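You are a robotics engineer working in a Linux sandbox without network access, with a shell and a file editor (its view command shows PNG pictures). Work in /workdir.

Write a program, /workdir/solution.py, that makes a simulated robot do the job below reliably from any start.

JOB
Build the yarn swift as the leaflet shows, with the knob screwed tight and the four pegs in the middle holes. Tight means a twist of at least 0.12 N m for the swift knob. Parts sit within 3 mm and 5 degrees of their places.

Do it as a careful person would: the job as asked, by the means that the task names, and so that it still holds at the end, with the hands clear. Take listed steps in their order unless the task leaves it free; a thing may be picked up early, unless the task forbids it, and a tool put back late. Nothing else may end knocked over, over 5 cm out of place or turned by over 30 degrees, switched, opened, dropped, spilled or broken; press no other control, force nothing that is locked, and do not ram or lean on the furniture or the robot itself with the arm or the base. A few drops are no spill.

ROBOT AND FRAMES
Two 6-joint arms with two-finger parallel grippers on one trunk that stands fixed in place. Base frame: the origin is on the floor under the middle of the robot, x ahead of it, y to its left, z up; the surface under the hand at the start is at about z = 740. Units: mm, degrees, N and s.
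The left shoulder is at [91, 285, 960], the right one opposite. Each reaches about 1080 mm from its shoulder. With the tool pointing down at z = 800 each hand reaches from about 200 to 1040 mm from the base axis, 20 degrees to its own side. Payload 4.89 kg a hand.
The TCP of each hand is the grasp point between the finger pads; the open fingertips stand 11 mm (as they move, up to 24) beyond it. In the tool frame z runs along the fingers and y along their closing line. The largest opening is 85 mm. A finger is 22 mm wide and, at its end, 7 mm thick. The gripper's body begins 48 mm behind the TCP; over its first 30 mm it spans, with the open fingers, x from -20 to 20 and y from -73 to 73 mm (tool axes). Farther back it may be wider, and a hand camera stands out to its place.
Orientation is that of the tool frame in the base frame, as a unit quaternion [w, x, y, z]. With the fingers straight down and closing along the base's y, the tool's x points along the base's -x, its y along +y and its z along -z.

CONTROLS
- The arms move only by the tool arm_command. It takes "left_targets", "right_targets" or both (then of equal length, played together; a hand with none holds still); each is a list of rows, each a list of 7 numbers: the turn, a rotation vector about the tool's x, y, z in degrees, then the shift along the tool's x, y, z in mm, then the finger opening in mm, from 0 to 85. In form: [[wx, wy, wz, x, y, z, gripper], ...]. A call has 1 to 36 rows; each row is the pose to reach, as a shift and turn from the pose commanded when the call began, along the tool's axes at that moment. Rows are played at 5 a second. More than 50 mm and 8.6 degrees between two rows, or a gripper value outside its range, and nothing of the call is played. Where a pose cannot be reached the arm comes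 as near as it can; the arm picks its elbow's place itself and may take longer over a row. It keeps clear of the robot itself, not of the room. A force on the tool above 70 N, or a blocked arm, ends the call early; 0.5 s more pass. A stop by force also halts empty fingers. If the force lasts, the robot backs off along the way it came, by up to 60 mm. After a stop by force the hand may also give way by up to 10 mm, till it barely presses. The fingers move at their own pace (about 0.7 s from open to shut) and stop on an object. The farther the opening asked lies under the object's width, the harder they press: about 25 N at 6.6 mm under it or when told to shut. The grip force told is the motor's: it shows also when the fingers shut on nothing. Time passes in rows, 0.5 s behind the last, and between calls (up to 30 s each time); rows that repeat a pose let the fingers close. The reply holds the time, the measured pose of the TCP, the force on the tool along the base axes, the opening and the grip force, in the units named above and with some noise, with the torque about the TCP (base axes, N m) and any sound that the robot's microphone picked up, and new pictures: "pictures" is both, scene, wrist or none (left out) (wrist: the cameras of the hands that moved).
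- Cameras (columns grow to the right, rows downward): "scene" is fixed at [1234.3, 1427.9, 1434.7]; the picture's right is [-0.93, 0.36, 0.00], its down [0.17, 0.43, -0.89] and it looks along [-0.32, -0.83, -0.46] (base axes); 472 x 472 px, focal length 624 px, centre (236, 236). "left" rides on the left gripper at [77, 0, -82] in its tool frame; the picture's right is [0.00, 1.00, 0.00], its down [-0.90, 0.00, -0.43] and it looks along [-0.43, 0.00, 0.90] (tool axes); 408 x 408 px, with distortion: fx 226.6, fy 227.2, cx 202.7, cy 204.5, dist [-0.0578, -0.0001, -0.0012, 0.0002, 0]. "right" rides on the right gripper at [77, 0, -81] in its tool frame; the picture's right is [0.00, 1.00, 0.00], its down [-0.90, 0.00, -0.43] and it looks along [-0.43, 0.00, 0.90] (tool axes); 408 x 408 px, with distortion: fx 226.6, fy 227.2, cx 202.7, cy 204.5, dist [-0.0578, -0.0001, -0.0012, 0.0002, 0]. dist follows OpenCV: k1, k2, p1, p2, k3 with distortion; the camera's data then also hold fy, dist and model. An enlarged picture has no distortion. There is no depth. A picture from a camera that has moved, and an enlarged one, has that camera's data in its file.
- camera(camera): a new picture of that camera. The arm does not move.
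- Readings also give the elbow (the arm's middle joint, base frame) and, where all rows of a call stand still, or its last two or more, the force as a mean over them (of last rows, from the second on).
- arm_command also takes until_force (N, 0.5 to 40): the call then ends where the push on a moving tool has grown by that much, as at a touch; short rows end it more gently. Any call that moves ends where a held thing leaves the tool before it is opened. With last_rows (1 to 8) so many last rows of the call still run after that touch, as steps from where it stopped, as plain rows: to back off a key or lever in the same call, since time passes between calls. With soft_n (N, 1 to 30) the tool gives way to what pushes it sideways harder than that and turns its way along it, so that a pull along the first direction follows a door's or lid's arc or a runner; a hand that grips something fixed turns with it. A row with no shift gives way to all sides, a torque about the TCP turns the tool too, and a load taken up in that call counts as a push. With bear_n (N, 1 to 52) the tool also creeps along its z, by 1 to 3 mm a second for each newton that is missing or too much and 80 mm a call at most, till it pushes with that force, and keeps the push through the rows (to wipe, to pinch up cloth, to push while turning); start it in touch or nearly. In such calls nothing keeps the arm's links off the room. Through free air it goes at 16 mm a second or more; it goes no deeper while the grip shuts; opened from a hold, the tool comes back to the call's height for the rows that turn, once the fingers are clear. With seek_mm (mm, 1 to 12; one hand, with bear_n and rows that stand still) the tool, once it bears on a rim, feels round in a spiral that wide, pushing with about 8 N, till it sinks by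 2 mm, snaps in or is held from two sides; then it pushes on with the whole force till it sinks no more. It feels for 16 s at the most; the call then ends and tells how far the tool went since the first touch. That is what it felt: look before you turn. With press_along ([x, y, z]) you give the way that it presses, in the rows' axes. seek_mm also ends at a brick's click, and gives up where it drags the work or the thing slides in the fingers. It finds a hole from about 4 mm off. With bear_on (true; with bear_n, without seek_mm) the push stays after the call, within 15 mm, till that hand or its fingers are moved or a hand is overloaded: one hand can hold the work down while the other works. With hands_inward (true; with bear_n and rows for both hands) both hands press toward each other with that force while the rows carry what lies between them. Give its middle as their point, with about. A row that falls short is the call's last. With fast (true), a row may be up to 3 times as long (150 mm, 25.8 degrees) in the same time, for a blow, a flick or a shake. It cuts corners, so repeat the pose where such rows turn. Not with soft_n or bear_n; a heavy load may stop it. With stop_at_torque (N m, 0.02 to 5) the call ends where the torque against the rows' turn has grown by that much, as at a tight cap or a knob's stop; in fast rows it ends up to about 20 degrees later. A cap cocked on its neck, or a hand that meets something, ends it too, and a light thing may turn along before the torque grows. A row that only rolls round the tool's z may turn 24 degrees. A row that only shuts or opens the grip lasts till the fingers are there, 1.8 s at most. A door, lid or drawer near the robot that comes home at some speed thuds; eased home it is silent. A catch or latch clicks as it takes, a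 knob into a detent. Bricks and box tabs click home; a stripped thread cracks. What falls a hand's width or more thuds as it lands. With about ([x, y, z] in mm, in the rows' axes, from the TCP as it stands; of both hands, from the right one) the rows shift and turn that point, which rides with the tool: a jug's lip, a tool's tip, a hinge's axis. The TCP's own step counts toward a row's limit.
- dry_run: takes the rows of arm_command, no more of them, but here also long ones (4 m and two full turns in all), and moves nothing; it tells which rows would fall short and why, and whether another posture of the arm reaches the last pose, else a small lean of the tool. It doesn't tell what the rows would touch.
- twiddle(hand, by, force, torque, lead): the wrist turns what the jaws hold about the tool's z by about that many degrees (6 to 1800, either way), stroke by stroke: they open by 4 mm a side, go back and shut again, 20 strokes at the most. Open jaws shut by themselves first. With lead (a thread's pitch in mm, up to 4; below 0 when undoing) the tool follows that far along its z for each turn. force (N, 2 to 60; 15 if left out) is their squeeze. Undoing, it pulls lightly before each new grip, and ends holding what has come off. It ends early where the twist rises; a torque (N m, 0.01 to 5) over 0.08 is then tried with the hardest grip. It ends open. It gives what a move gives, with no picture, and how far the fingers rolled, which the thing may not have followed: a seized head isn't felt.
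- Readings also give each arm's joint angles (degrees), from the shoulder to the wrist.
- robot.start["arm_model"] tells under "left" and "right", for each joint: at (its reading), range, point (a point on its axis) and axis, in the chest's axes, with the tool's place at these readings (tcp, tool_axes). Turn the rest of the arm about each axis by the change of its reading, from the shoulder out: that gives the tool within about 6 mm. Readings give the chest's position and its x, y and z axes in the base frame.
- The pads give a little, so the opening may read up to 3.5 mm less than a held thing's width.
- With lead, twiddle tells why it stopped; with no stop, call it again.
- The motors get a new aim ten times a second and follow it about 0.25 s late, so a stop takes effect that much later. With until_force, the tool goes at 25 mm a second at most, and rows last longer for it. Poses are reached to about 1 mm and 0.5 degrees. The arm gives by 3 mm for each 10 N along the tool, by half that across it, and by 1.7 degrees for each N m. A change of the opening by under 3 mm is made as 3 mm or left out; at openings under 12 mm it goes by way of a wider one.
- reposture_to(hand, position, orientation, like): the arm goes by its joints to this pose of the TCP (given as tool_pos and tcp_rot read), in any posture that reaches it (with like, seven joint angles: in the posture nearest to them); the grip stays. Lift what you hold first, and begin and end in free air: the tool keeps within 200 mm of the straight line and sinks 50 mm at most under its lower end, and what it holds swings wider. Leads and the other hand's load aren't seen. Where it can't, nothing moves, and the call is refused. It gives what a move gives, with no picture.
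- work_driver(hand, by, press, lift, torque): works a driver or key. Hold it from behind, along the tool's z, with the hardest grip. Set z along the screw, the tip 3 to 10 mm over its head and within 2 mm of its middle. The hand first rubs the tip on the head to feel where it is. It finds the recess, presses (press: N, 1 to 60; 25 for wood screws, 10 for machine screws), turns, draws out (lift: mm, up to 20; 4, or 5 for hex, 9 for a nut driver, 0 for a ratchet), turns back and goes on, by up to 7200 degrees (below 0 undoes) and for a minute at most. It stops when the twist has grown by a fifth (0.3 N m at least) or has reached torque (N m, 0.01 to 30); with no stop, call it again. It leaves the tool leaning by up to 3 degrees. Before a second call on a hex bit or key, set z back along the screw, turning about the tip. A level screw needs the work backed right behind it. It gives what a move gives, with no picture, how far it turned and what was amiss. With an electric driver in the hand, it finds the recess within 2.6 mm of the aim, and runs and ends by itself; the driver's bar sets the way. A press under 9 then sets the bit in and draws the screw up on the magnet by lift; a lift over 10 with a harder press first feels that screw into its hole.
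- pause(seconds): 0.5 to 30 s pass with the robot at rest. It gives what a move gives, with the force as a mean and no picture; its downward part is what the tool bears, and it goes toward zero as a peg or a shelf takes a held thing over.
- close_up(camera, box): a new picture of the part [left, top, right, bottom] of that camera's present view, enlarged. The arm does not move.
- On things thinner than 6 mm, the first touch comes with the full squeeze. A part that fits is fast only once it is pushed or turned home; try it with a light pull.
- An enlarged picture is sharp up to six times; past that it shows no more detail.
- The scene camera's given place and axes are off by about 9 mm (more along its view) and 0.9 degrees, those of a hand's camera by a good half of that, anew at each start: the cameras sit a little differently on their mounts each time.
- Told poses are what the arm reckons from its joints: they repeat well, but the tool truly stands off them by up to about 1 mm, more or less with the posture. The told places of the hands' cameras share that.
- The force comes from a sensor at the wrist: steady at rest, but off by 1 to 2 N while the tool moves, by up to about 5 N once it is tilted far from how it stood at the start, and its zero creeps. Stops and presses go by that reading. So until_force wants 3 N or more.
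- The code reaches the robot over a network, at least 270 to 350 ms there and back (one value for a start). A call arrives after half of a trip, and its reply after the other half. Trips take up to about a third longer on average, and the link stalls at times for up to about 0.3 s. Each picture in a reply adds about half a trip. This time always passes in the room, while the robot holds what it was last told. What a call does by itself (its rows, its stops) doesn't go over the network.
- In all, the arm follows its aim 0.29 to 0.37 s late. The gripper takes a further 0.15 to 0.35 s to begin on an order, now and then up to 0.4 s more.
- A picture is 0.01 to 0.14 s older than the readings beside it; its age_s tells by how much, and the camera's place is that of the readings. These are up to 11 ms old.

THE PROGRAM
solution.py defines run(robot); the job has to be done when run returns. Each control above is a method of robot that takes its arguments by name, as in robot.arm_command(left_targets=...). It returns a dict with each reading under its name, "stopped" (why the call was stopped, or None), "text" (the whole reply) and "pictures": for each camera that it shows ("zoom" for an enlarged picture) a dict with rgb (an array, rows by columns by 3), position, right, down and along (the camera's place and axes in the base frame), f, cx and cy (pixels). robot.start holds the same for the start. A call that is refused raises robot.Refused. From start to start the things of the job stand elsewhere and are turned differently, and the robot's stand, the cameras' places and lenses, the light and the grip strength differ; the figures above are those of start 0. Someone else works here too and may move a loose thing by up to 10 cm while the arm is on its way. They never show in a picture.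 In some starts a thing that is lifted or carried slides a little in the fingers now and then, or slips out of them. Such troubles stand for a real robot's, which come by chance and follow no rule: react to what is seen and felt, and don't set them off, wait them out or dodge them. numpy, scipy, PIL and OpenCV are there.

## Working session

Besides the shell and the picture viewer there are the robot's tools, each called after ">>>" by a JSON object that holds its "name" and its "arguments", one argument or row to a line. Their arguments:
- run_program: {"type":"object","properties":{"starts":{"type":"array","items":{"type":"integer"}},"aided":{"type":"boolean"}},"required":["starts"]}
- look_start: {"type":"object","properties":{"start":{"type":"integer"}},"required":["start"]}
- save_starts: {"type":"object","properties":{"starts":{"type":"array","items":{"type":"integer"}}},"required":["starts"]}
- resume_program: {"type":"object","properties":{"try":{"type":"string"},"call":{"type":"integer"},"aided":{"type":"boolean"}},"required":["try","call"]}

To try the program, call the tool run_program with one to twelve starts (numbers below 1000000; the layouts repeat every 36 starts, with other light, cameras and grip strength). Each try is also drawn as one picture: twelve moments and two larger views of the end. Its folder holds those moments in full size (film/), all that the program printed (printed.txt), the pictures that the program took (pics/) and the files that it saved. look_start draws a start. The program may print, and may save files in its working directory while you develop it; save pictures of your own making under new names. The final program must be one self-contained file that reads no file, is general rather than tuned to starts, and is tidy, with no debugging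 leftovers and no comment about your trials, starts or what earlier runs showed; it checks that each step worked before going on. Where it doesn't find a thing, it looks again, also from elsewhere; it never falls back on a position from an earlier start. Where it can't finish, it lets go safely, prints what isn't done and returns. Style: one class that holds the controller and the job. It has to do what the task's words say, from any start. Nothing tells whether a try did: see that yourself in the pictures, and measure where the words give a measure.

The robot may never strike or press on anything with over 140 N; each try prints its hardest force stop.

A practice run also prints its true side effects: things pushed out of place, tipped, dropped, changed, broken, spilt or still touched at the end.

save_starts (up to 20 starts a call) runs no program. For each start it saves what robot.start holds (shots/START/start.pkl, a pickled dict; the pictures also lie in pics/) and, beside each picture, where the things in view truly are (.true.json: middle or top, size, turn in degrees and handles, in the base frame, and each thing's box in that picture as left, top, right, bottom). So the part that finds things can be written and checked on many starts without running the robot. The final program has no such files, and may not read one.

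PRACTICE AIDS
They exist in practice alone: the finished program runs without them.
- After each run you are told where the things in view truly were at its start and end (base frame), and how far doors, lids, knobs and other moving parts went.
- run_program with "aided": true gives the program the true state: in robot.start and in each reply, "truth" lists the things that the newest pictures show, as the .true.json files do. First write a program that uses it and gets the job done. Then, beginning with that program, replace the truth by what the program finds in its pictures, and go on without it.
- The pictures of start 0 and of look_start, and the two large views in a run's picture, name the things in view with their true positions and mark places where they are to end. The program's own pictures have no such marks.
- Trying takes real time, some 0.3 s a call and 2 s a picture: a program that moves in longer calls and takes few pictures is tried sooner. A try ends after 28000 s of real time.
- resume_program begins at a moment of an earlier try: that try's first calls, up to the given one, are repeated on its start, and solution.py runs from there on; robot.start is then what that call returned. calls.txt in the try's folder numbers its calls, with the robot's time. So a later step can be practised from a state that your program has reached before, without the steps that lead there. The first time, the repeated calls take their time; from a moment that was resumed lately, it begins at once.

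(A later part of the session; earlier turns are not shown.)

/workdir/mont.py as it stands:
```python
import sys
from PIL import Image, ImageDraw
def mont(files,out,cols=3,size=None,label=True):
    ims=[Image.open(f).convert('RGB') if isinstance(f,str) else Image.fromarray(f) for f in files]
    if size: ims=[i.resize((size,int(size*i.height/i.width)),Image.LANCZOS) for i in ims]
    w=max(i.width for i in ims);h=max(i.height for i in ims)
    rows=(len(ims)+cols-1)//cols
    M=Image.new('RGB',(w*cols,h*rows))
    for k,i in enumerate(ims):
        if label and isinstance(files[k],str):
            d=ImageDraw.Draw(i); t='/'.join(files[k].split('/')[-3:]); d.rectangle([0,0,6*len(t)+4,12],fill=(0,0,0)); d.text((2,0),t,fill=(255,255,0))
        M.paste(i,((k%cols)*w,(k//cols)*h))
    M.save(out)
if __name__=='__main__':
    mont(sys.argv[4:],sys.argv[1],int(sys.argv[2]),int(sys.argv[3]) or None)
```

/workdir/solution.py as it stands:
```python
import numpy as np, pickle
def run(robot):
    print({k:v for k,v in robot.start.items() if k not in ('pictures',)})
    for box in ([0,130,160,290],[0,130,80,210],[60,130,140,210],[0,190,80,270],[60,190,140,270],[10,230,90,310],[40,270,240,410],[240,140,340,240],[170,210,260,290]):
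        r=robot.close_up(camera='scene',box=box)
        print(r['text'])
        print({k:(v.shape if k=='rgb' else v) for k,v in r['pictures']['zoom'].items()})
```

View /workdir/tmp/a.png

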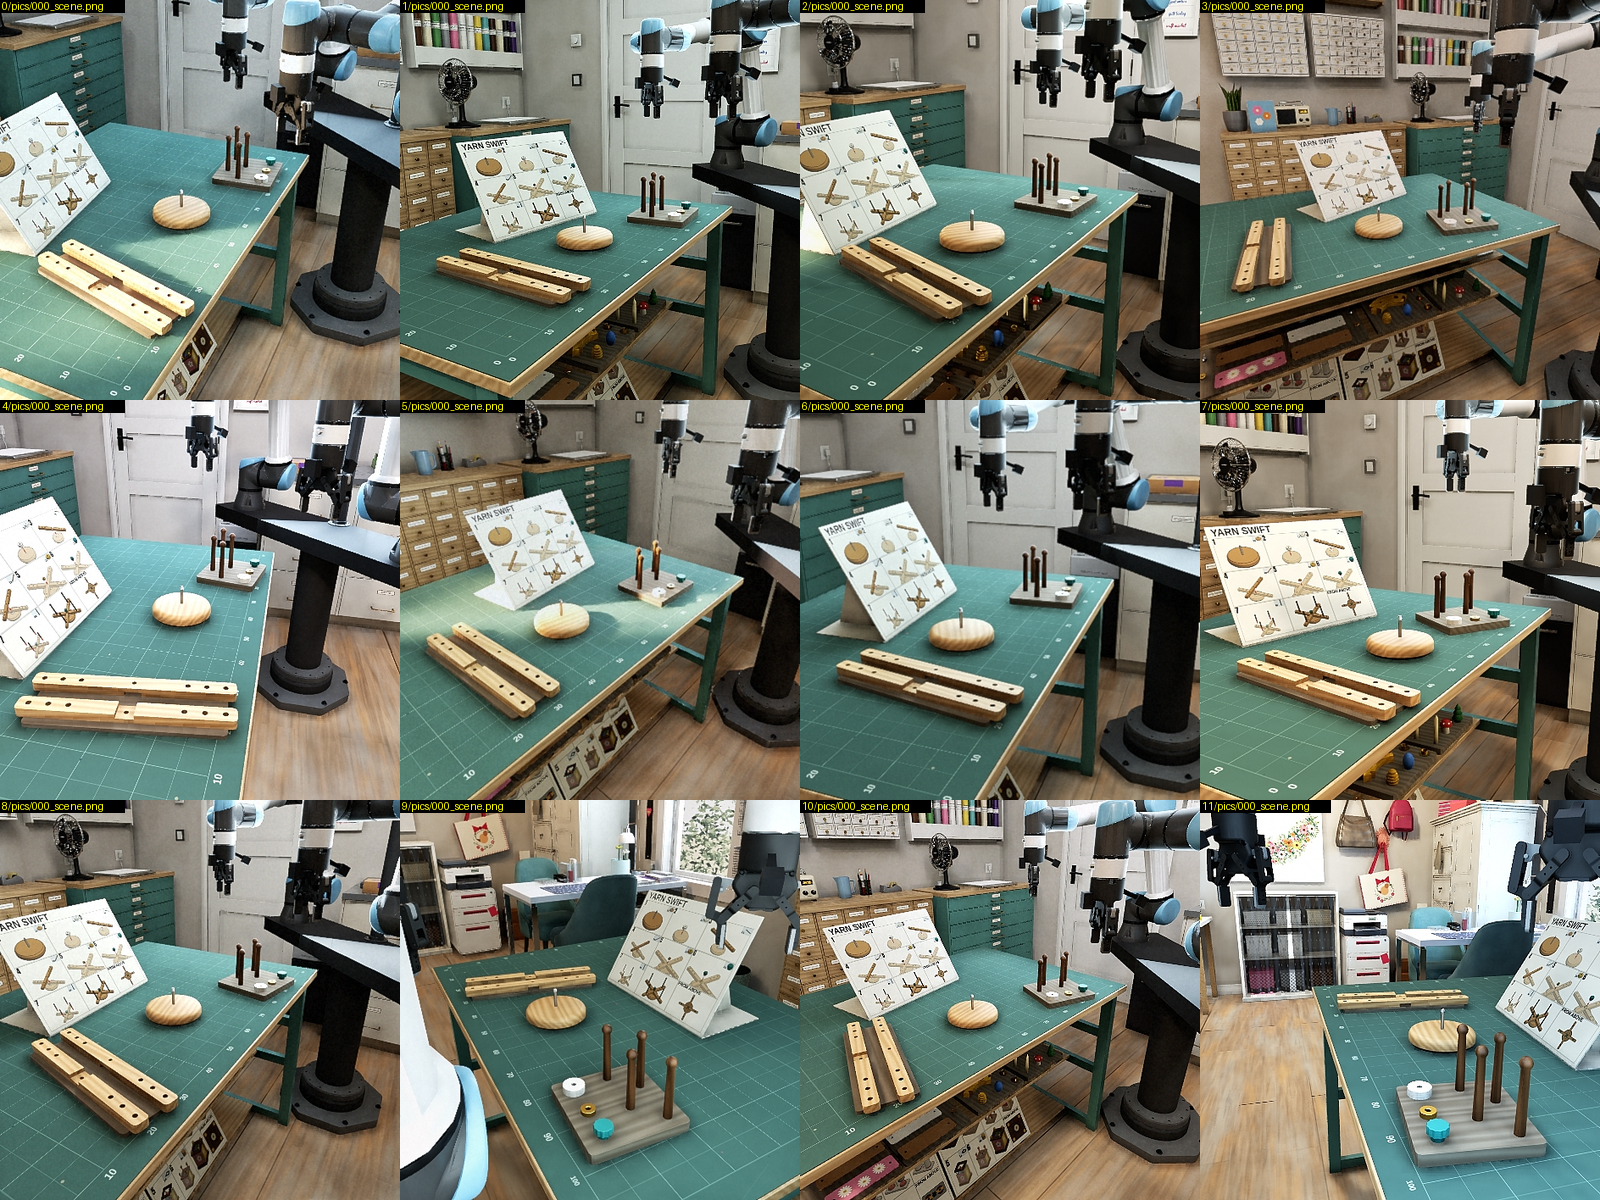

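View /workdir/tmp/b.png

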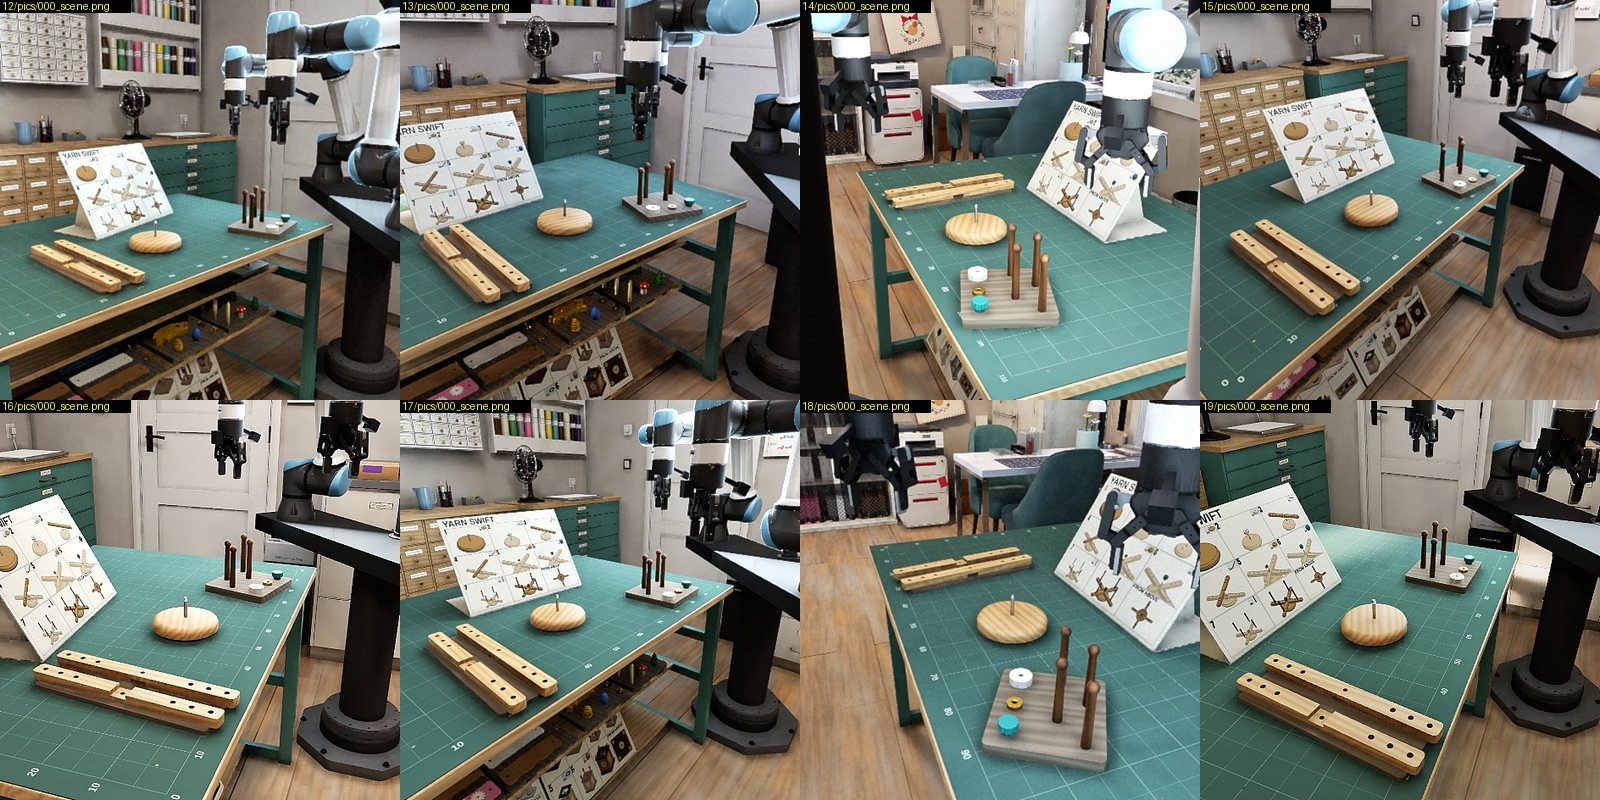

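View /workdir/runs/002_start0/film.png

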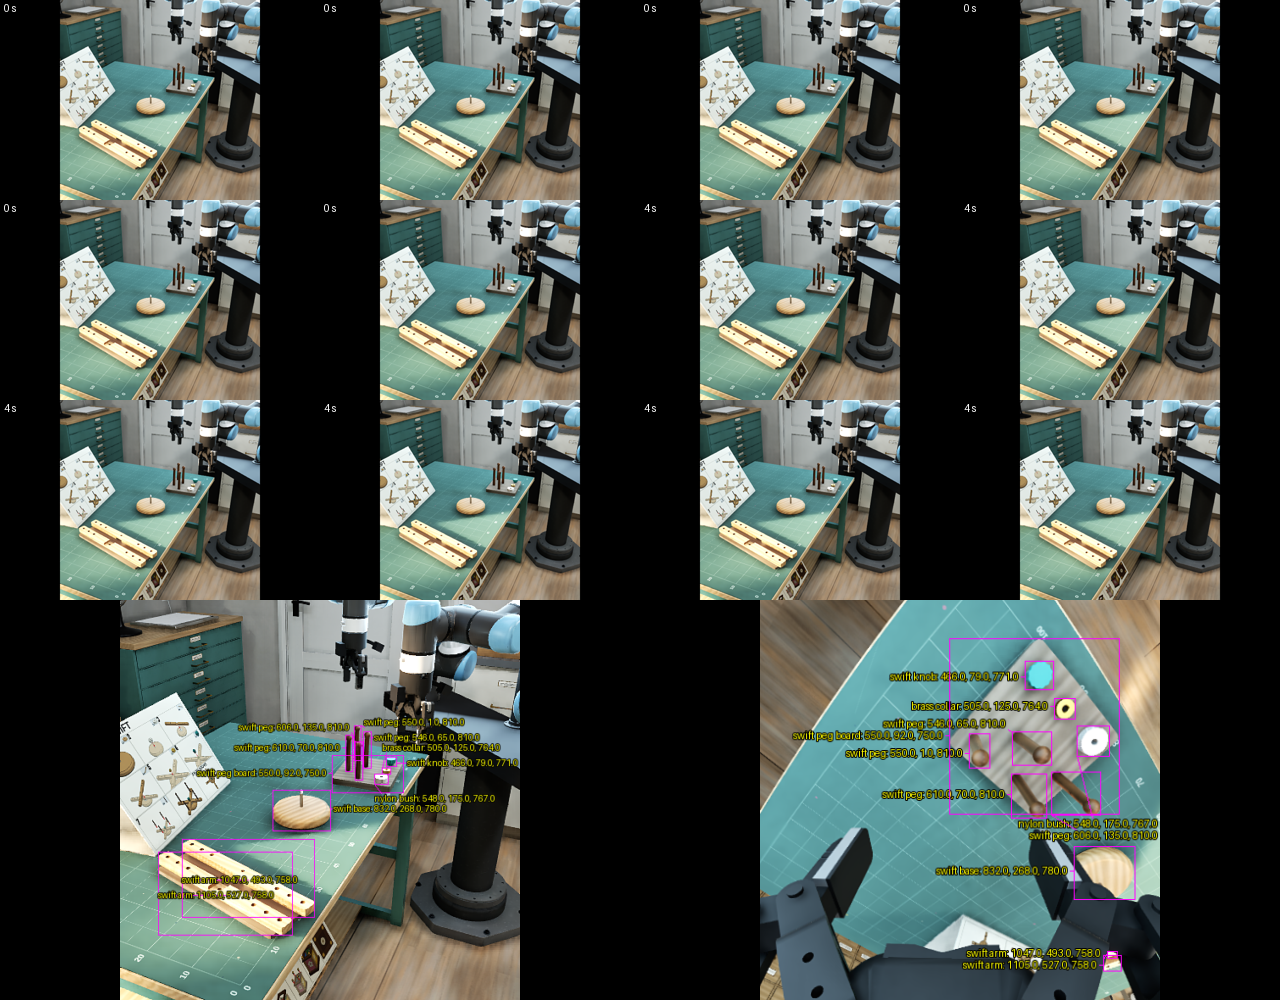

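```bash
cd /workdir; cat > kin.py <<'EOF'
import numpy as np, pickle, json
from scipy.spatial.transform import Rotation as Rot
def truth(s):
    th={}
    for c in ('scene','left','right'):
        for t in json.load(open(f'shots/{s}/pics/000_{c}.true.json'))['things']:
            th[(t['name'],tuple(t['centre']))]=t
    return list(th.values())
def ik(p,R,pan=(60,420),z0=960):
    """returns wrist distance from shoulder (max 817), q1, q5-ish, wrist pitch"""
    t=R[:,2]
    w=p-242.1*t
    d=w[:2]-pan; D=np.hypot(*d)
    q1=np.arctan2(d[1],d[0])+np.arcsin(134/D)
    rad=np.array([np.cos(q1),np.sin(q1),0]); lat=np.array([-np.sin(q1),np.cos(q1),0])
    a=np.cross(t,lat); n=np.linalg.norm(a); a/=n
    if a@rad<0 and t[2]<0: a=-a
    W=w-100*a
    r=(W[:2]-pan)@rad[:2]
    return np.hypot(r,W[2]-z0),np.degrees(q1),np.degrees(np.arccos(t@lat)),np.degrees(np.arctan2(a[2],a@rad))
if __name__=='__main__':
    for s in range(20):
        th=truth(s)
        for arm in [t for t in th if t['name']=='swift arm']:
            c=np.array(arm['centre']); y=np.radians(arm['yaw']); d=np.array([np.cos(y),np.sin(y),0]); n=np.array([-d[1],d[0],0])
            out=[]
            for off in (0,100,170):
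                o=[]
                for al in (0,30,45,60):
                    best=None
                    for be in range(0,50,1):
                        t=np.sin(np.radians(al))*d+np.cos(np.radians(al))*(np.array([0,0,-1])*np.cos(np.radians(be))+n*np.sin(np.radians(be)))
                        R=np.zeros((3,3));R[:,2]=t
                        if ik(c-off*d,R)[0]<812: best=be;break
                    o.append('%3s'%(best if best is not None else '-'))
                out.append(' '.join(o))
            print('%2d'%s,'%3d'%arm['tilt'],' | '.join(out))
EOF
python3 kin.py; cat shots/6/pics/000_scene.true.json | python3 -m json.tool | tr -d ' \n' | grep -o '{"name":"yarn[^}]*}'; grep -l leaflet shots/*/pics/*.true.json
```

```text
 0   0   -  35   -   - |  27  20  22   - |  20  14  16  25
 0 180  20   8   4   3 |   8   0   0   0 |   2   0   0   0
 1   0   -  34  35   - |  25   6   0   0 |  12   0   0   0
 1 180  31   4   0   0 |   6   0   0   0 |   0   0   0   0
 2   0  26  17  17  32 |  15   9   9  12 |  10   6   7  11
 2 180   7   0   0   0 |   0   0   0   0 |   0   0   0   0
 3   0   -  35  43   - |  26  11   7   9 |  15   2   0   0
 3 180  27   6   0   0 |   7   0   0   0 |   0   0   0   0
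 4   0   -  33  24   - |  24   0   0   0 |   6   0   0   0
 4 180   -   3   0   0 |   6   0   0   0 |   0   0   0   0
 5   0   -  24  19   - |  20   0   0   0 |   6   0   0   0
 5 180  27   0   0   0 |   2   0   0   0 |   0   0   0   0
 6   0  34  14  10  15 |  13   0   0   0 |   5   0   0   0
 6 180  12   0   0   0 |   0   0   0   0 |   0   0   0   0
 7   0  26   9   3   1 |   9   0   0   0 |   1   0   0   0
 7 180   7   0   0   0 |   0   0   0   0 |   0   0   0   0
 8   0  27  17  17  32 |  15   8   7  10 |  10   5   5   7
 8 180   8   0   0   0 |   0   0   0   0 |   0   0   0   0
 9   0  16   7   5   6 |   7   2   1   2 |   4   0   1   3
 9 180   0   0   0   0 |   0   0   0   0 |   0   0   0   0
10   0  26  18  20   - |  16  12  13  20 |  12  10  12  20
10 180   7   0   0   0 |   0   0   0   0 |   0   0   0   0
11   0   -  36  45   - |  26  10   6   6 |  14   1   0   0
11 180  29   6   0   0 |   7   0   0   0 |   0   0   0   0
12   0  17   0   0   0 |   2   0   0   0 |   0   0   0   0
12 180   0   0   0   0 |   0   0   0   0 |   0   0   0   0
13   0  22   4   0   0 |   6   0   0   0 |   0   0   0   0
13 180   4   0   0   0 |   0   0   0   0 |   0   0   0   0
14   0   -   8   0   0 |  10   0   0   0 |   0   0   0   0
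14 180  22   0   0   0 |   0   0   0   0 |   0   0   0   0
15   0   -  30  31   - |  24   7   2   0 |  12   0   0   0
15 180  26   3   0   0 |   5   0   0   0 |   0   0   0   0
16   0   -  28  29   - |  22   8   5   4 |  12   1   0   0
16 180  22   2   0   0 |   4   0   0   0 |   0   0   0   0
17   0  17   3   0   0 |   4   0   0   0 |   0   0   0   0
17 180   0   0   0   0 |   0   0   0   0 |   0   0   0   0
18   0   -  15   4   3 |  14   0   0   0 |   0   0   0   0
18 180  33   0   0   0 |   0   0   0   0 |   0   0   0   0
19   0  31  12   7   9 |  12   0   0   0 |   3   0   0   0
19 180  10   0   0   0 |   0   0   0   0 |   0   0   0   0
{"name":"yarnswiftleaflet","centre":[991.0,-7.0,873.0],"size":[420.0,193.0,265.0],"yaw":-133.0,"tilt":0,"foot_top_z":[740.0,1005.0],"box":[20,120,185,287]}
shots/6/pics/000_left.true.json
shots/6/pics/000_right.true.json
shots/6/pics/000_scene.true.json
```

```bash
cd /workdir; cat > lib0.py <<'EOF'
import numpy as np, pickle, cv2, time
from scipy.spatial.transform import Rotation as Rot
def Rz(a): return Rot.from_euler('z',a,degrees=True).as_matrix()
def Ry(a): return Rot.from_euler('y',a,degrees=True).as_matrix()
def Rx(a): return Rot.from_euler('x',a,degrees=True).as_matrix()
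DOWN=np.diag([-1.,1,-1])
def ori(yaw,lean=0,roll=0):
    # lean>0: fingers point toward the camera's side (camera on top)
    return Rz(yaw)@Rx(roll)@DOWN@Ry(lean)
class Dev:
    def __init__(s,robot):
        s.r=robot; s.last=robot.start; s.grip={'left':85,'right':85}; s.log=[]
        if s.last['left_grasp_force']>3: s.grip['left']=0
        else: s.grip['left']=min(85,s.last['left_finger_gap'])
    def pose(s,h='left'):
        q=s.last[h+'_tcp_rot']; return np.array(s.last[h+'_tool_pos'],float),Rot.from_quat([q[1],q[2],q[3],q[0]]).as_matrix()
    def note(s,r,tag=''):
        s.last=r
        print(tag,'t',r['time'],'p',r['left_tool_pos'],'F',r['left_force'],'T',r['left_wrist_torque'],'gap',r['left_finger_gap'],r['left_grasp_force'],'q',r['left_joint angles'],'stop',r['stopped'])
        extra=[l for l in r['text'].split('\n') if not l.startswith(('left_','right_','time','chest'))]
        if extra: print('     ',extra)
        return r
    def move(s,p=None,R=None,grip=None,h='left',step=45,turn=8,hold=0,tag='',**kw):
        p0,R0=s.pose(h)
        p=p0 if p is None else np.array(p,float); R=R0 if R is None else R
        if grip is not None: s.grip[h]=grip
        d=R0.T@(p-p0); w=Rot.from_matrix(R0.T@R).as_rotvec(degrees=True)
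        n=max(1,int(np.ceil(max(np.linalg.norm(d)/step,np.linalg.norm(w)/turn))))
        if n+hold>36:
            f=30/n
            s.move(p0+(p-p0)*f,R0@Rot.from_rotvec(w*f,degrees=True).as_matrix(),None,h,step,turn,0,tag,**kw)
            return s.move(p,R,None,h,step,turn,hold,tag,**kw)
        rows=[[*(w*k/n),*(d*k/n),s.grip[h]] for k in list(range(1,n+1))+[n]*hold]
        rows=[[float(x) for x in r] for r in rows]
        return s.note(s.r.arm_command(**{h+'_targets':rows},**kw),tag)
    def shut(s,g,n=2,tag='grip'):
        s.grip['left']=g
        return s.note(s.r.arm_command(left_targets=[[0,0,0,0,0,0,g]]*n),tag)
    def pic(s,tag='',box=None,cam='left'):
        r=s.r.camera(camera=cam) if box is None else s.r.close_up(camera=cam,box=[int(round(b)) for b in box])
        pic=list(r['pictures'].values())[0]
        if 'left_tool_pos' in r: s.last=r
        s.log.append(dict(tag=tag,pic=pic,pose=s.pose(),gap=s.last['left_finger_gap'],box=box,cam=cam,truth=r.get('truth')))
        return pic
    def zoom(s,P,half,tag='',cam='left'):
        if cam=='left':
            p,R=s.pose(); c=p+R@np.array([77,0,-82.]); A=R@np.array([[0,1,0],[-.903,0,-.429],[-.429,0,.903]]).T
            v=A.T@(np.array(P)-c); x,y=v[:2]/v[2]; k=1-.0578*(x*x+y*y); u,w=202.7+226.6*x*k,204.5+227.2*y*k; N=408
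        else:
            c=s.scene; v=np.array([c['right'],c['down'],c['along']])@(np.array(P)-c['position']); u,w=c['cx']+c['f']*v[0]/v[2],c['cy']+c['f']*v[1]/v[2]; N=472
        u=np.clip(u,half,N-half); w=np.clip(w,half,N-half)
        return s.pic(tag,[u-half,w-half,u+half,w+half],cam)
    def save(s): pickle.dump(s.log,open('log.pkl','wb'))
def things(truth,name): return [t for t in truth if t['name']==name]
EOF
cat > exp.py <<'EOF'
def run(robot):
    d=Dev(robot); T=robot.start['truth']; d.scene=robot.start['pictures']['scene']
    try:
        d.move([420,-380,1080],h='right')
        base=np.array(things(T,'swift base')[0]['centre']); board=np.array(things(T,'swift peg board')[0]['centre'])
        d.move([560,230,1150],ori(0,20),hold=1); d.pic('surveyA')
        d.move([800,430,1150],ori(0,20),hold=1); d.pic('surveyB')
        d.move([900,520,1050],ori(0,20),hold=1); d.pic('surveyC')
        r=d.r.camera(camera='left'); print(r.keys()); print(r['text'])
        for yaw in (0,70,140,-70):
            d.move([base[0],base[1],880],ori(yaw),hold=1); d.pic('base%d'%yaw); d.zoom([base[0],base[1],800],45,'spindle%d'%yaw)
        d.move([base[0],base[1],880],ori(0),hold=1)
        d.shut(0); d.pic('shut'); d.shut(32); d.pic('32'); d.shut(85)
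        d.move([base[0],base[1],1000],ori(0),hold=1)
        arm=things(T,'swift arm'); c=(np.array(arm[0]['centre'])+arm[1]['centre'])/2
        d.move([c[0]-90,c[1],900],ori(0,25),hold=1); d.pic('arms')
        for a in arm:
            y=np.radians(a['yaw']); dd=np.array([np.cos(y),np.sin(y),0])
            d.zoom(a['centre'],34,'mid'); d.zoom(np.array(a['centre'])-140*dd,60,'end')
        d.move([base[0],base[1],1000],ori(0),hold=1)
        d.move([board[0],board[1],960],ori(-40),hold=1); d.pic('board')
        for n in ('nylon bush','brass collar','swift knob','swift peg'):
            d.zoom(things(T,n)[0]['centre'],34,n)
    finally: d.save()
EOF
cat lib0.py exp.py > solution.py
```

```text
(no output)
```

>>> {"name": "run_program", "arguments": {
  "starts": [0],
  "aided": true
}}

```text
start 0: the program ran to its end; ended at 51 s after 40 calls; force stops 0; side effects: none; picture: runs/003_start0/film.png
truly, at the start (base frame, mm): swift base middle [832.0, 268.0, 780.0], turned -156.0 degrees; nylon bush middle [548.0, 175.0, 767.0], turned -131.0 degrees; swift arm middle [1105.0, 527.0, 758.0], turned -60.0 degrees; swift arm middle [1047.0, 493.0, 758.0], turned -60.0 degrees; brass collar middle [505.0, 125.0, 764.0], turned -131.0 degrees; swift peg middle [606.0, 135.0, 810.0], turned -131.0 degrees; swift peg middle [610.0, 70.0, 810.0], turned -131.0 degrees; swift peg middle [546.0, 65.0, 810.0], turned -131.0 degrees; swift peg middle [550.0, 1.0, 810.0], turned -131.0 degrees; swift knob middle [466.0, 79.0, 771.0], turned -131.0 degrees; swift peg board middle [550.0, 92.0, 750.0], turned -131.0 degrees
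truly, at the end (base frame, mm): swift base middle [832.0, 268.0, 780.0], turned -156.0 degrees; nylon bush middle [548.0, 175.0, 767.0], turned -131.0 degrees; swift arm middle [1105.0, 527.0, 758.0], turned -60.0 degrees; swift arm middle [1047.0, 493.0, 758.0], turned -60.0 degrees; brass collar middle [505.0, 125.0, 764.0], turned -131.0 degrees; swift peg middle [606.0, 135.0, 810.0], turned -131.0 degrees; swift peg middle [610.0, 70.0, 810.0], turned -131.0 degrees; swift peg middle [546.0, 65.0, 810.0], turned -131.0 degrees; swift peg middle [550.0, 1.0, 810.0], turned -131.0 degrees; swift knob middle [466.0, 79.0, 771.0], turned -131.0 degrees; swift peg board middle [550.0, 92.0, 750.0], turned -131.0 degrees; mold base middle [566.0, -71.0, 597.0], turned -135.0 degrees
turn about the tool's z of: [240.0, -100.0]"]
 t 20.9 p [832.0, 267.8, 880.2] F [-0.3, -0.4, -0.3] T [0.06, -0.03, -0.02] gap 85.2 0.0 q [1.4, 46.0, 0.0, 63.8, 110.0, 90.0, 141.4] stop None
      ["left joints allow a turn about the tool's z of: [310.0, -30.0]"]
 t 23.8 p [831.8, 270.2, 879.9] F [-0.8, -1.2, 0.2] T [0.18, -0.13, 0.0] gap 85.2 0.1 q [1.0, 46.0, 0.0, 63.9, 109.9, 89.6, 175.4] stop None
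      ['left hand out of reach, approached as far as the arm can: row 5 (row 5: joint 6 at its end (1 is at the shoulder); short by 2.0 mm and 5.0 degrees)', "left joints allow a turn about the tool's z of: [350.0, 0.0]"]
 t 30.4 p [832.2, 268.1, 880.0] F [-0.6, 0.2, -0.3] T [-0.04, -0.09, 0.0] gap 85.2 0.0 q [1.3, 46.1, 0.0, 63.6, 109.8, 90.0, 1.1] stop None
      ["left joints allow a turn about the tool's z of: [170.0, -170.0]"]
grip t 32.9 p [832.2, 268.2, 880.2] F [-0.5, 0.1, 0.0] T [-0.04, -0.08, 0.0] gap 0.0 14.6 q [1.3, 46.1, 0.0, 63.6, 109.8, 90.0, 1.2] stop None
      ["left joints allow a turn about the tool's z of: [170.0, -170.0]"]
grip t 35.3 p [832.2, 268.2, 880.2] F [-0.6, 0.3, -0.1] T [-0.06, -0.09, 0.0] gap 32.0 0.0 q [1.3, 46.1, 0.0, 63.6, 109.8, 90.0, 1.2] stop None
      ["left joints allow a turn about the tool's z of: [170.0, -170.0]"]
grip t 37.9 p [832.2, 268.1, 880.2] F [-0.6, 0.3, 0.0] T [-0.07, -0.09, 0.0] gap 85.2 0.1 q [1.3, 46.1, 0.0, 63.6, 109.8, 90.0, 1.2] stop None
      ["left joints allow a turn about the tool's z of: [170.0, -170.0]"]
 t 39.6 p [831.8, 267.1, 1000.2] F [-0.6, 0.0, -0.4] T [0.0, -0.11, -0.01] gap 85.2 0.1 q [1.4, 42.0, 0.0, 53.0, 95.1, 89.9, 1.3] stop None
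      ["left joints allow a turn about the tool's z of: [170.0, -170.0]"]
 t 41.6 p [898.5, 375.2, 955.3] F [0.2, -0.1, 0.5] T [0.04, 0.0, 0.01] gap 85.2 0.1 q [-5.8, 70.2, 0.0, 4.0, 63.4, 91.3, -5.4] stop None
      ['left hand out of reach, approached as far as the arm can: row 4 (row 4: joint 3 at its end (1 is at the shoulder); short by 40.0 mm and 3.0 degrees)', "left joints allow a turn about the tool's z of: [160.0, -180.0]"]
 t 45.9 p [832.2, 267.9, 1000.8] F [-0.5, -0.9, 0.1] T [0.13, -0.07, -0.02] gap 85.2 0.0 q [1.3, 42.1, 0.0, 52.6, 94.7, 90.0, 1.2] stop None
      ["left joints allow a turn about the tool's z of: [170.0, -170.0]"]
 t 48.6 p [549.4, 92.6, 960.4] F [0.1, 0.2, 0.6] T [-0.03, -0.02, -0.01] gap 85.2 0.0 q [20.5, 16.1, 0.0, 98.9, 115.0, 89.7, -19.5] stop None
      ["left joints allow a turn about the tool's z of: [150.0, -190.0]"]
```

```bash
cd /workdir; ls runs/003_start0 runs/003_start0/pics | head -80 | tr '\n' ' '; head -30 runs/003_start0/printed.txt | cut -c1-400; python3 - <<'EOF'
import pickle
from mont import mont
L=pickle.load(open('runs/003_start0/log.pkl','rb'))
print([l['tag'] for l in L])
mont([l['pic']['rgb'] for l in L[:12]],'tmp/a.png',4)
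mont([l['pic']['rgb'] for l in L[12:]],'tmp/b.png',4)
print({k:v for k,v in L[4]['pic'].items() if k!='rgb'},L[4]['box'])
print({k:v for k,v in L[3]['pic'].items() if k!='rgb'})
EOF
```

```text
runs/003_start0: calls.txt film film.png log.pkl pics printed.txt solution.py  runs/003_start0/pics: 000_left.json 000_left.png 000_right.json 000_right.png 000_scene.json 000_scene.png 003_left.json 003_left.png 006_left.json 006_left.png 008_left.json 008_left.png 009_left.json 009_left.png 012_left.json 012_left.png 013_zoom.json 013_zoom.png 015_left.json 015_left.png 016_zoom.json 016_zoom.png 019_left.json 019_left.png 020_zoom.json 020_zoom.png 022_left.json 022_left.png 023_zoom.json 023_zoom.png 027_left.json 027_left.png 029_left.json 029_left.png 035_left.json 035_left.png 036_zoom.json 036_zoom.png 037_zoom.json 037_zoom.png 038_zoom.json 038_zoom.png 039_zoom.json 039_zoom.png 043_left.json 043_left.png 044_zoom.json 044_zoom.png 045_zoom.json 045_zoom.png 046_zoom.json 046_zoom.png 047_zoom.json 047_zoom.png  t 2.6 p [605.5, 407.3, 996.5] F [-0.2, 0.2, -0.1] T [-0.04, 0.0, -0.03] gap 85.2 0.0 q [-12.9, 8.6, 0.0, 102.6, 111.2, 90.0, -12.9] stop None
      ["right joints allow a turn about the tool's z of: [190.0, -160.0]"]
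 t 4.9 p [559.7, 229.4, 1150.5] F [1.3, -0.7, 0.2] T [0.11, 0.17, -0.01] gap 85.2 0.1 q [5.5, 15.5, 0.0, 68.3, 64.0, 88.1, 5.0] stop None
      ["left joints allow a turn about the tool's z of: [180.0, -170.0]"]
 t 7.8 p [764.5, 403.3, 1148.8] F [1.1, -0.2, 0.8] T [0.06, 0.11, -0.02] gap 85.2 0.0 q [-8.6, 55.3, 0.0, 2.6, 38.2, 92.8, -7.7] stop None
      ['left hand out of reach, approached as far as the arm can: row 7 (row 7: joint 3 at its end (1 is at the shoulder); short by 45.0 mm and 0.0 degrees)', "left joints allow a turn about the tool's z of: [160.0, -180.0]"]
 t 9.4 p [769.6, 408.3, 1142.5] F [0.8, -0.3, -0.1] T [0.07, 0.07, -0.01] gap 85.2 0.0 q [-8.9, 56.5, 0.0, 1.1, 38.1, 92.9, -8.0] stop None
      ['left hand out of reach, approached as far as the arm can: row 1 (row 1: joint 3 at its end (1 is at the shoulder); short by 31.0 mm and 0.0 degrees)', "left joints allow a turn about the tool's z of: [160.0, -180.0]"]
dict_keys(['stopped', 'text', 'taken', 'truth', 'pictures'])
taken
 t 13.0 p [831.6, 268.5, 880.8] F [-0.3, -0.1, 0.0] T [0.03, -0.06, -0.01] gap 85.2 0.0 q [1.3, 46.0, 0.0, 63.7, 109.7, 90.1, 1.2] stop None
      ["left joints allow a turn about the tool's z of: [170.0, -170.0]"]
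 t 17.0 p [832.3, 268.4, 879.6] F [-0.3, -0.3, -0.1] T [0.03, -0.02, 0.0] gap 85.2 0.0 q [1.3, 46.2, 0.0, 63.5, 109.6, 90.1, 71.2] stop None
      ["left joints allow a turn about the tool's z of: [240.0, -100.0]"]
 t 20.9 p [832.0, 267.8, 880.2] F [-0.3, -0.4, -0.3] T [0.06, -0.03, -0.02] gap 85.2 0.0 q [1.4, 46.0, 0.0, 63.8, 110.0, 90.0, 141.4] stop None
      ["left joints allow a turn about the tool's z of: [310.0, -30.0]"]
 t 23.8 p [831.8, 270.2, 879.9] F [-0.8, -1.2, 0.2] T [0.18, -0.13, 0.0] gap 85.2 0.1 q [1.0, 46.0, 0.0, 63.9, 109.9, 89.6, 175.4] stop None
      ['left hand out of reach, approached as far as the arm can: row 5 (row 5: joint 6 at its end (1 is at the shoulder); short by 2.0 mm and 5.0 degrees)', "left joints allow a turn about the tool's z of: [350.0, 0.0]"]
 t 30.4 p [832.2, 268.1, 880.0] F [-0.6, 0.2, -0.3] T [-0.04, -0.09, 0.0] gap 85.2 0.0 q [1.3, 46.1, 0.0, 63.6, 109.8, 90.0, 1.1] stop None
      ["left joints allow a turn about the tool's z of: [170.0, -170.0]"]
grip t 32.9 p [832.2, 268.2, 880.2] F [-0.5, 0.1, 0.0] T [-0.04, -0.08, 0.0] gap 0.0 14.6 q [1.3, 46.1, 0.0, 63.6, 109.8, 90.0, 1.2] stop None
      ["left joints allow a turn about the tool's z of: [170.0, -170.0]"]
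grip t 35.3 p [832.2, 268.2, 880.2] F [-0.6, 0.3, -0.1] T [-0.06, -0.09, 0.0] gap 32.0 0.0 q [1.3, 46.1, 0.0, 63.6, 109.8, 90.0, 1.2] stop None
      ["left joints allow a turn about the tool's z of: [170.0, -170.0]"]
grip t 37.9 p [832.2, 268.1, 880.2] F [-0.6, 0.3, 0.0] T [-0.07, -0.09, 0.0] gap 85.2 0.1 q [1.3, 46.1, 0.0, 63.6, 109.8, 90.0, 1.2] stop None
      ["left joints allow a turn about the tool's z of: [170.0, -170.0]"]
 t 39.6 p [831.8, 267.1, 1000.2] F [-0.6, 0.0, -0.4] T [0.0, -0.11, -0.01] gap 85.2 0.1 q [1.4, 42.0, 0.0, 53.0, 95.1, 89.9, 1.3] stop None
      ["left joints allow a turn about the tool's z of: [170.0, -170.0]"]
 t 41.6 p [898.5, 375.2, 955.3] F [0.2, -0.1, 0.5] T [0.04, 0.0, 0.01] gap 85.2 0.1 q [-5.8, 70.2, 0.0, 4.0, 63.4, 91.3, -5.4] stop None
      ['left hand out of reach, approached as far as the arm can: row 4 (row 4: joint 3 at its end (1 is at the shoulder); short by 40.0 mm and 3.0 degrees)', "left joints allow a turn about the tool's z of: [160.0, -180.0]"]
['surveyA', 'surveyB', 'surveyC', 'base0', 'spindle0', 'base70', 'spindle70', 'base140', 'spindle140', 'base-70', 'spindle-70', 'shut', '32', 'arms', 'mid', 'end', 'mid', 'end', 'board', 'nylon bush', 'brass collar', 'swift knob', 'swift peg']
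{'position': array([754.6, 268.9, 960.7]), 'right': array([0.0029, 1.    , 0.0023]), 'down': array([ 0.9024, -0.0036,  0.4309]), 'along': array([ 4.309e-01,  7.000e-04, -9.024e-01]), 'f': 1021.4, 'cx': 207.0, 'cy': 201.4, 'age_s': 0.089} [np.float64(156.8691104748504), np.float64(159.56624671793602), np.float64(246.8691104748504), np.float64(249.56624671793602)]
{'position': array([754.7, 268.9, 961. ]), 'right': array([0.0031, 1.    , 0.0022]), 'down': array([ 0.9023, -0.0037,  0.431 ]), 'along': array([ 4.310e-01,  6.000e-04, -9.023e-01]), 'f': 226.6, 'cx': 202.7, 'cy': 204.5, 'fy': 227.2, 'dist': array([-0.0578, -0.0001, -0.0012,  0.0002,  0.    ]), 'model': 'radial', 'age_s': 0.066}
```

View /workdir/tmp/a.png

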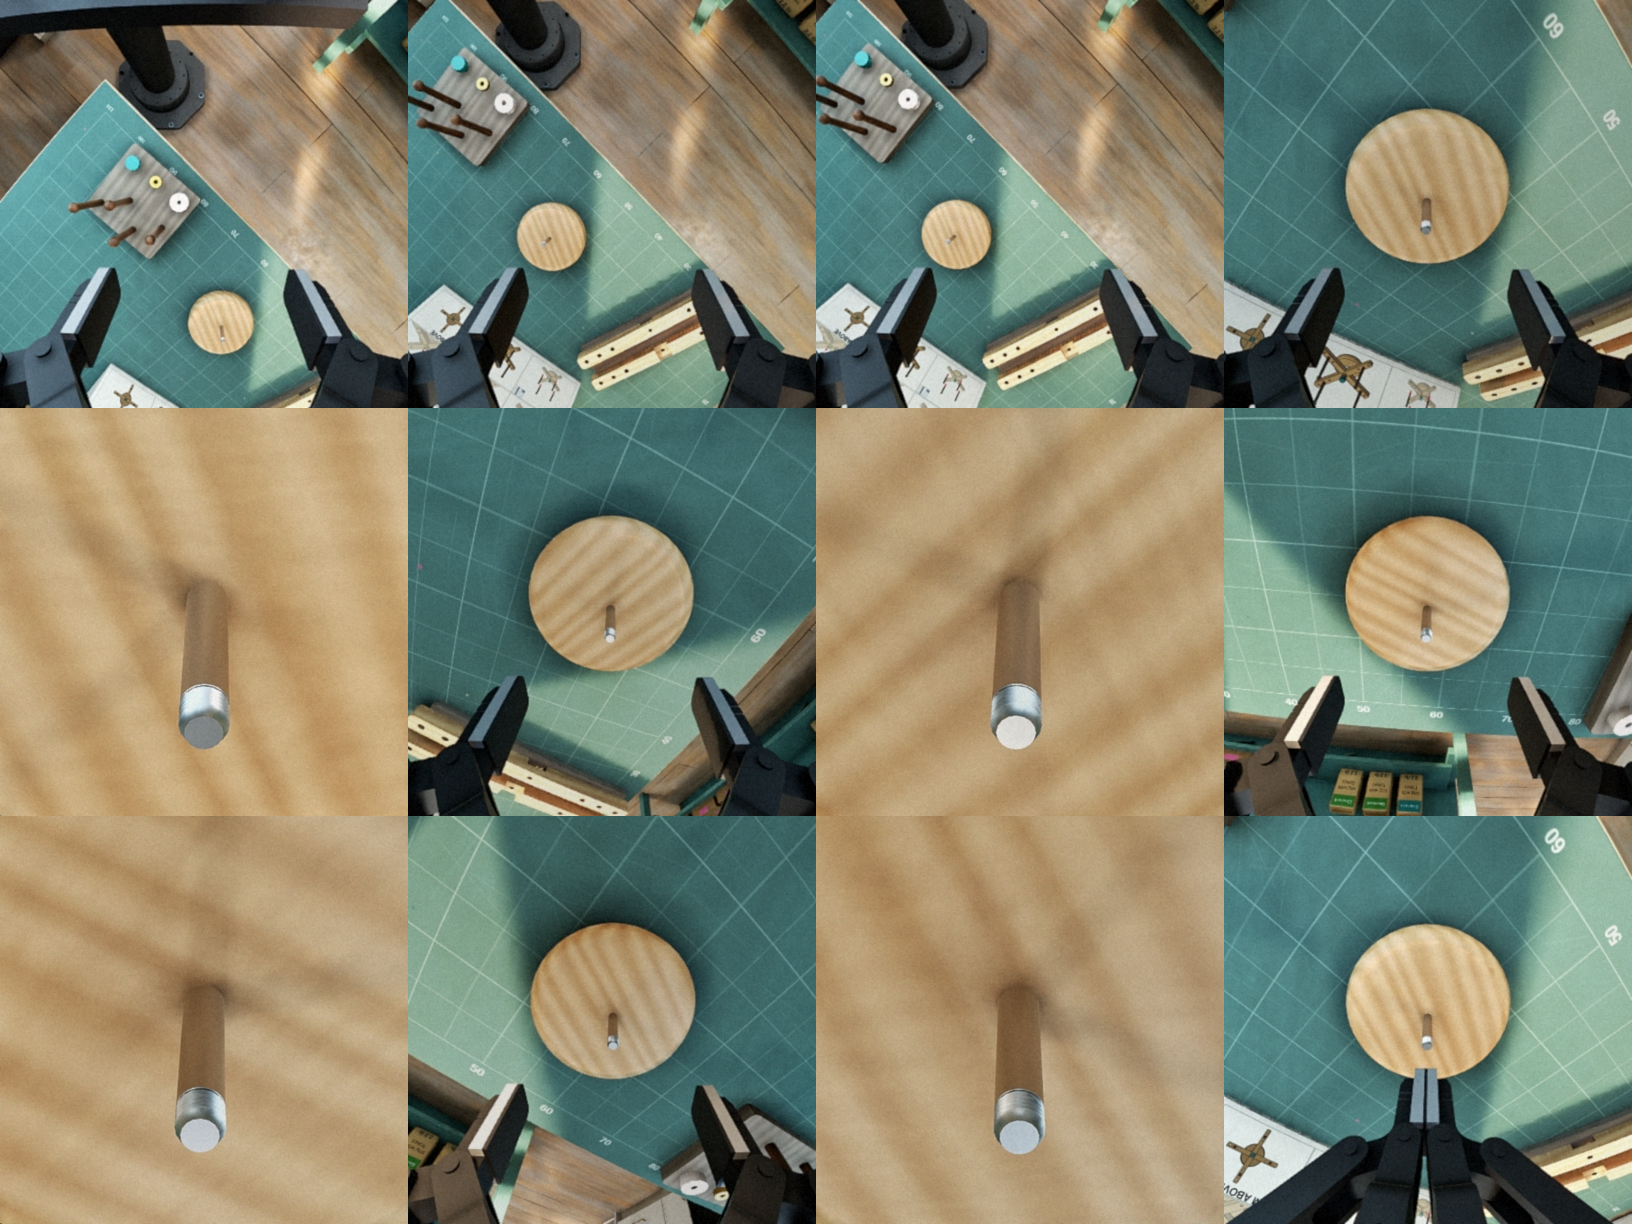

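View /workdir/tmp/b.png

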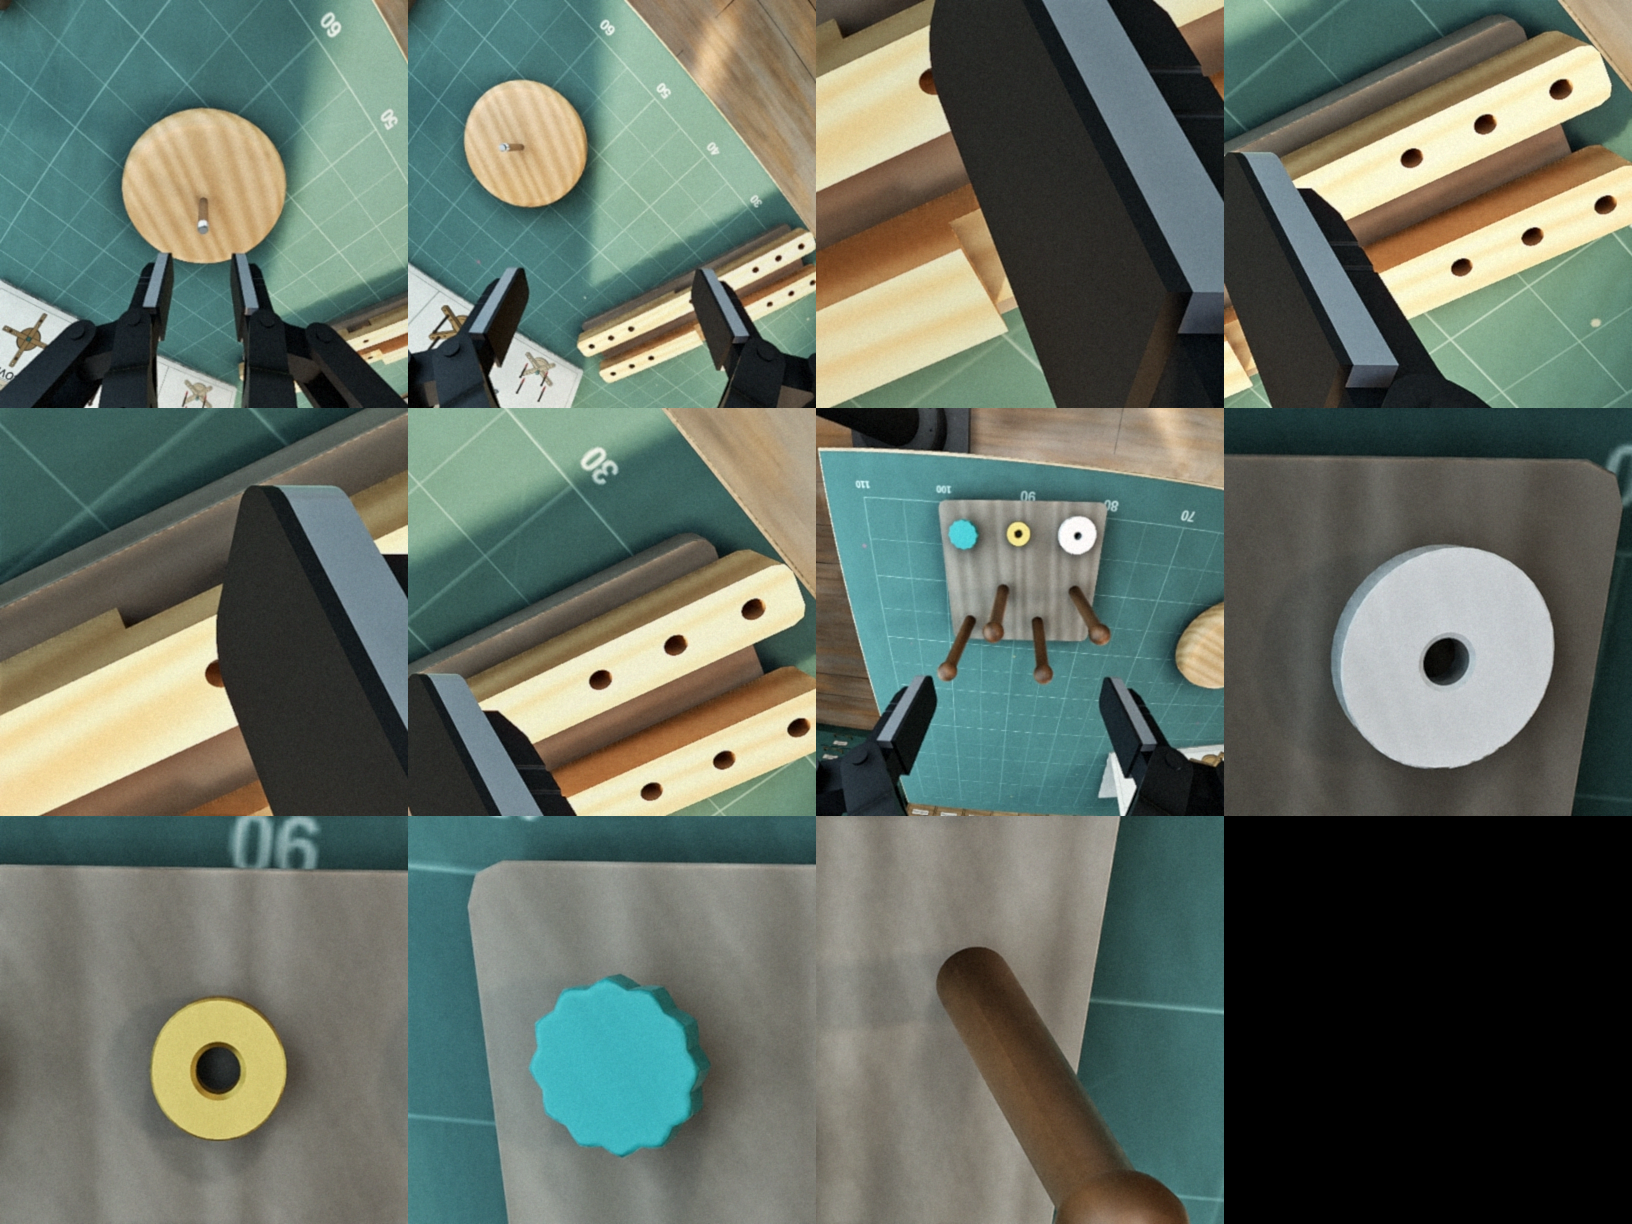

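```bash
cd /workdir; python3 - <<'EOF'
s=open('lib0.py').read()
s=s.replace("""if not l.startswith(('left_','right_','time','chest'))]""","""if not l.startswith(('left_','right_','time','chest','left joints allow','right joints allow'))]""")
s=s.replace("""'q',r['left_joint angles'],""","")
s+='''
def ext(g): return 24-57.15*(np.cos(np.radians(5.9))-np.sqrt(1-(g/114.3-0.1028)**2))
def show(d,names=None):
    for t in d.last.get('truth',[]) or []:
        if names is None or t['name'] in names: print('      ',t['name'],t['centre'],t['yaw'],t['tilt'],t['foot_top_z'])
def look(d,tag,P,names=None,half=40):
    d.pic(tag); 
    for t in d.log[-1]['truth']:
        if names is None or t['name'] in names: print('      ',t['name'],t['centre'],t['yaw'],t['tilt'],t['foot_top_z'])
    if P is not None: d.zoom(P,half,tag,'scene')
'''
open('lib0.py','w').write(s)
EOF
cat > exp.py <<'EOF'
def run(robot):
    d=Dev(robot); T=robot.start['truth']; d.scene=robot.start['pictures']['scene']
    try:
        d.move([420,-380,1080],h='right')
        base=np.array(things(T,'swift base')[0]['centre']); by=things(T,'swift peg board')[0]['yaw']
        b=np.array(things(T,'nylon bush')[0]['centre']); R=ori(by+90)
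        d.move([b[0],b[1],930],R,58,hold=1); d.move([b[0],b[1],785],R,hold=2); look(d,'prebush',b,['nylon bush'])
        d.shut(30); d.move([b[0],b[1],880],R,hold=2); look(d,'held',None,['nylon bush'])
        d.move([base[0]-150,base[1]+30,880],R); d.move([base[0],base[1],852],R,hold=3); look(d,'over',base,['nylon bush'])
        d.move([base[0],base[1],780],R,step=5,until_force=6,tag='down'); look(d,'down',base,['nylon bush','swift base'])
        d.shut(58); d.move([base[0],base[1],900],R,hold=1); look(d,'on',base,['nylon bush','swift base'])
        arm=[a for a in things(T,'swift arm') if a['tilt']==0][0]; c=np.array(arm['centre']); y=np.radians(arm['yaw']); dd=np.array([np.cos(y),np.sin(y),0])
        R=ori(arm['yaw']+180,30,-17); t=R[:,2]; print(t)
        tip=c-150*dd; tip[2]=749+1.5+5.5+7
        P=tip-23*t
        d.move([P[0]-120,P[1]-30,920],ori(30),50); d.move(P-50*t,R,50,hold=1); look(d,'prearm',tip,['swift arm'])
        d.move(P,R,step=10,hold=2,until_force=8); look(d,'atarm',tip,['swift arm'])
        d.shut(20); look(d,'grip',tip,['swift arm'])
        d.move(P+[-10,-5,45],R,step=10,hold=4); look(d,'lift',c,['swift arm'],100)
        R2=ori(arm['yaw']+180,30,0)
        d.move(P+[-120,-70,60],R2,step=25,hold=4); look(d,'lift',c-[100,50,0],['swift arm'],100)
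    finally: d.save()
EOF
cat lib0.py exp.py > solution.py
cat > v.py <<'EOF'
import pickle,sys,glob
from mont import mont
run=sorted(glob.glob('runs/*'))[-1] if sys.argv[1]=='-' else glob.glob('runs/%s*'%sys.argv[1])[0]
L=pickle.load(open(run+'/log.pkl','rb'))
a=int(sys.argv[2]) if len(sys.argv)>2 else 0; b=int(sys.argv[3]) if len(sys.argv)>3 else len(L)
import cv2,numpy as np
ims=[]
for i,l in list(enumerate(L))[a:b]:
    im=cv2.resize(np.ascontiguousarray(l['pic']['rgb']),(400,400),interpolation=cv2.INTER_AREA); cv2.putText(im,'%d %s'%(i,l['tag']),(3,14),0,0.5,(255,0,255),1); ims.append(im)
mont(ims,'tmp/a.png',4)
print(run,len(L))
EOF
```

```text
(no output)
```

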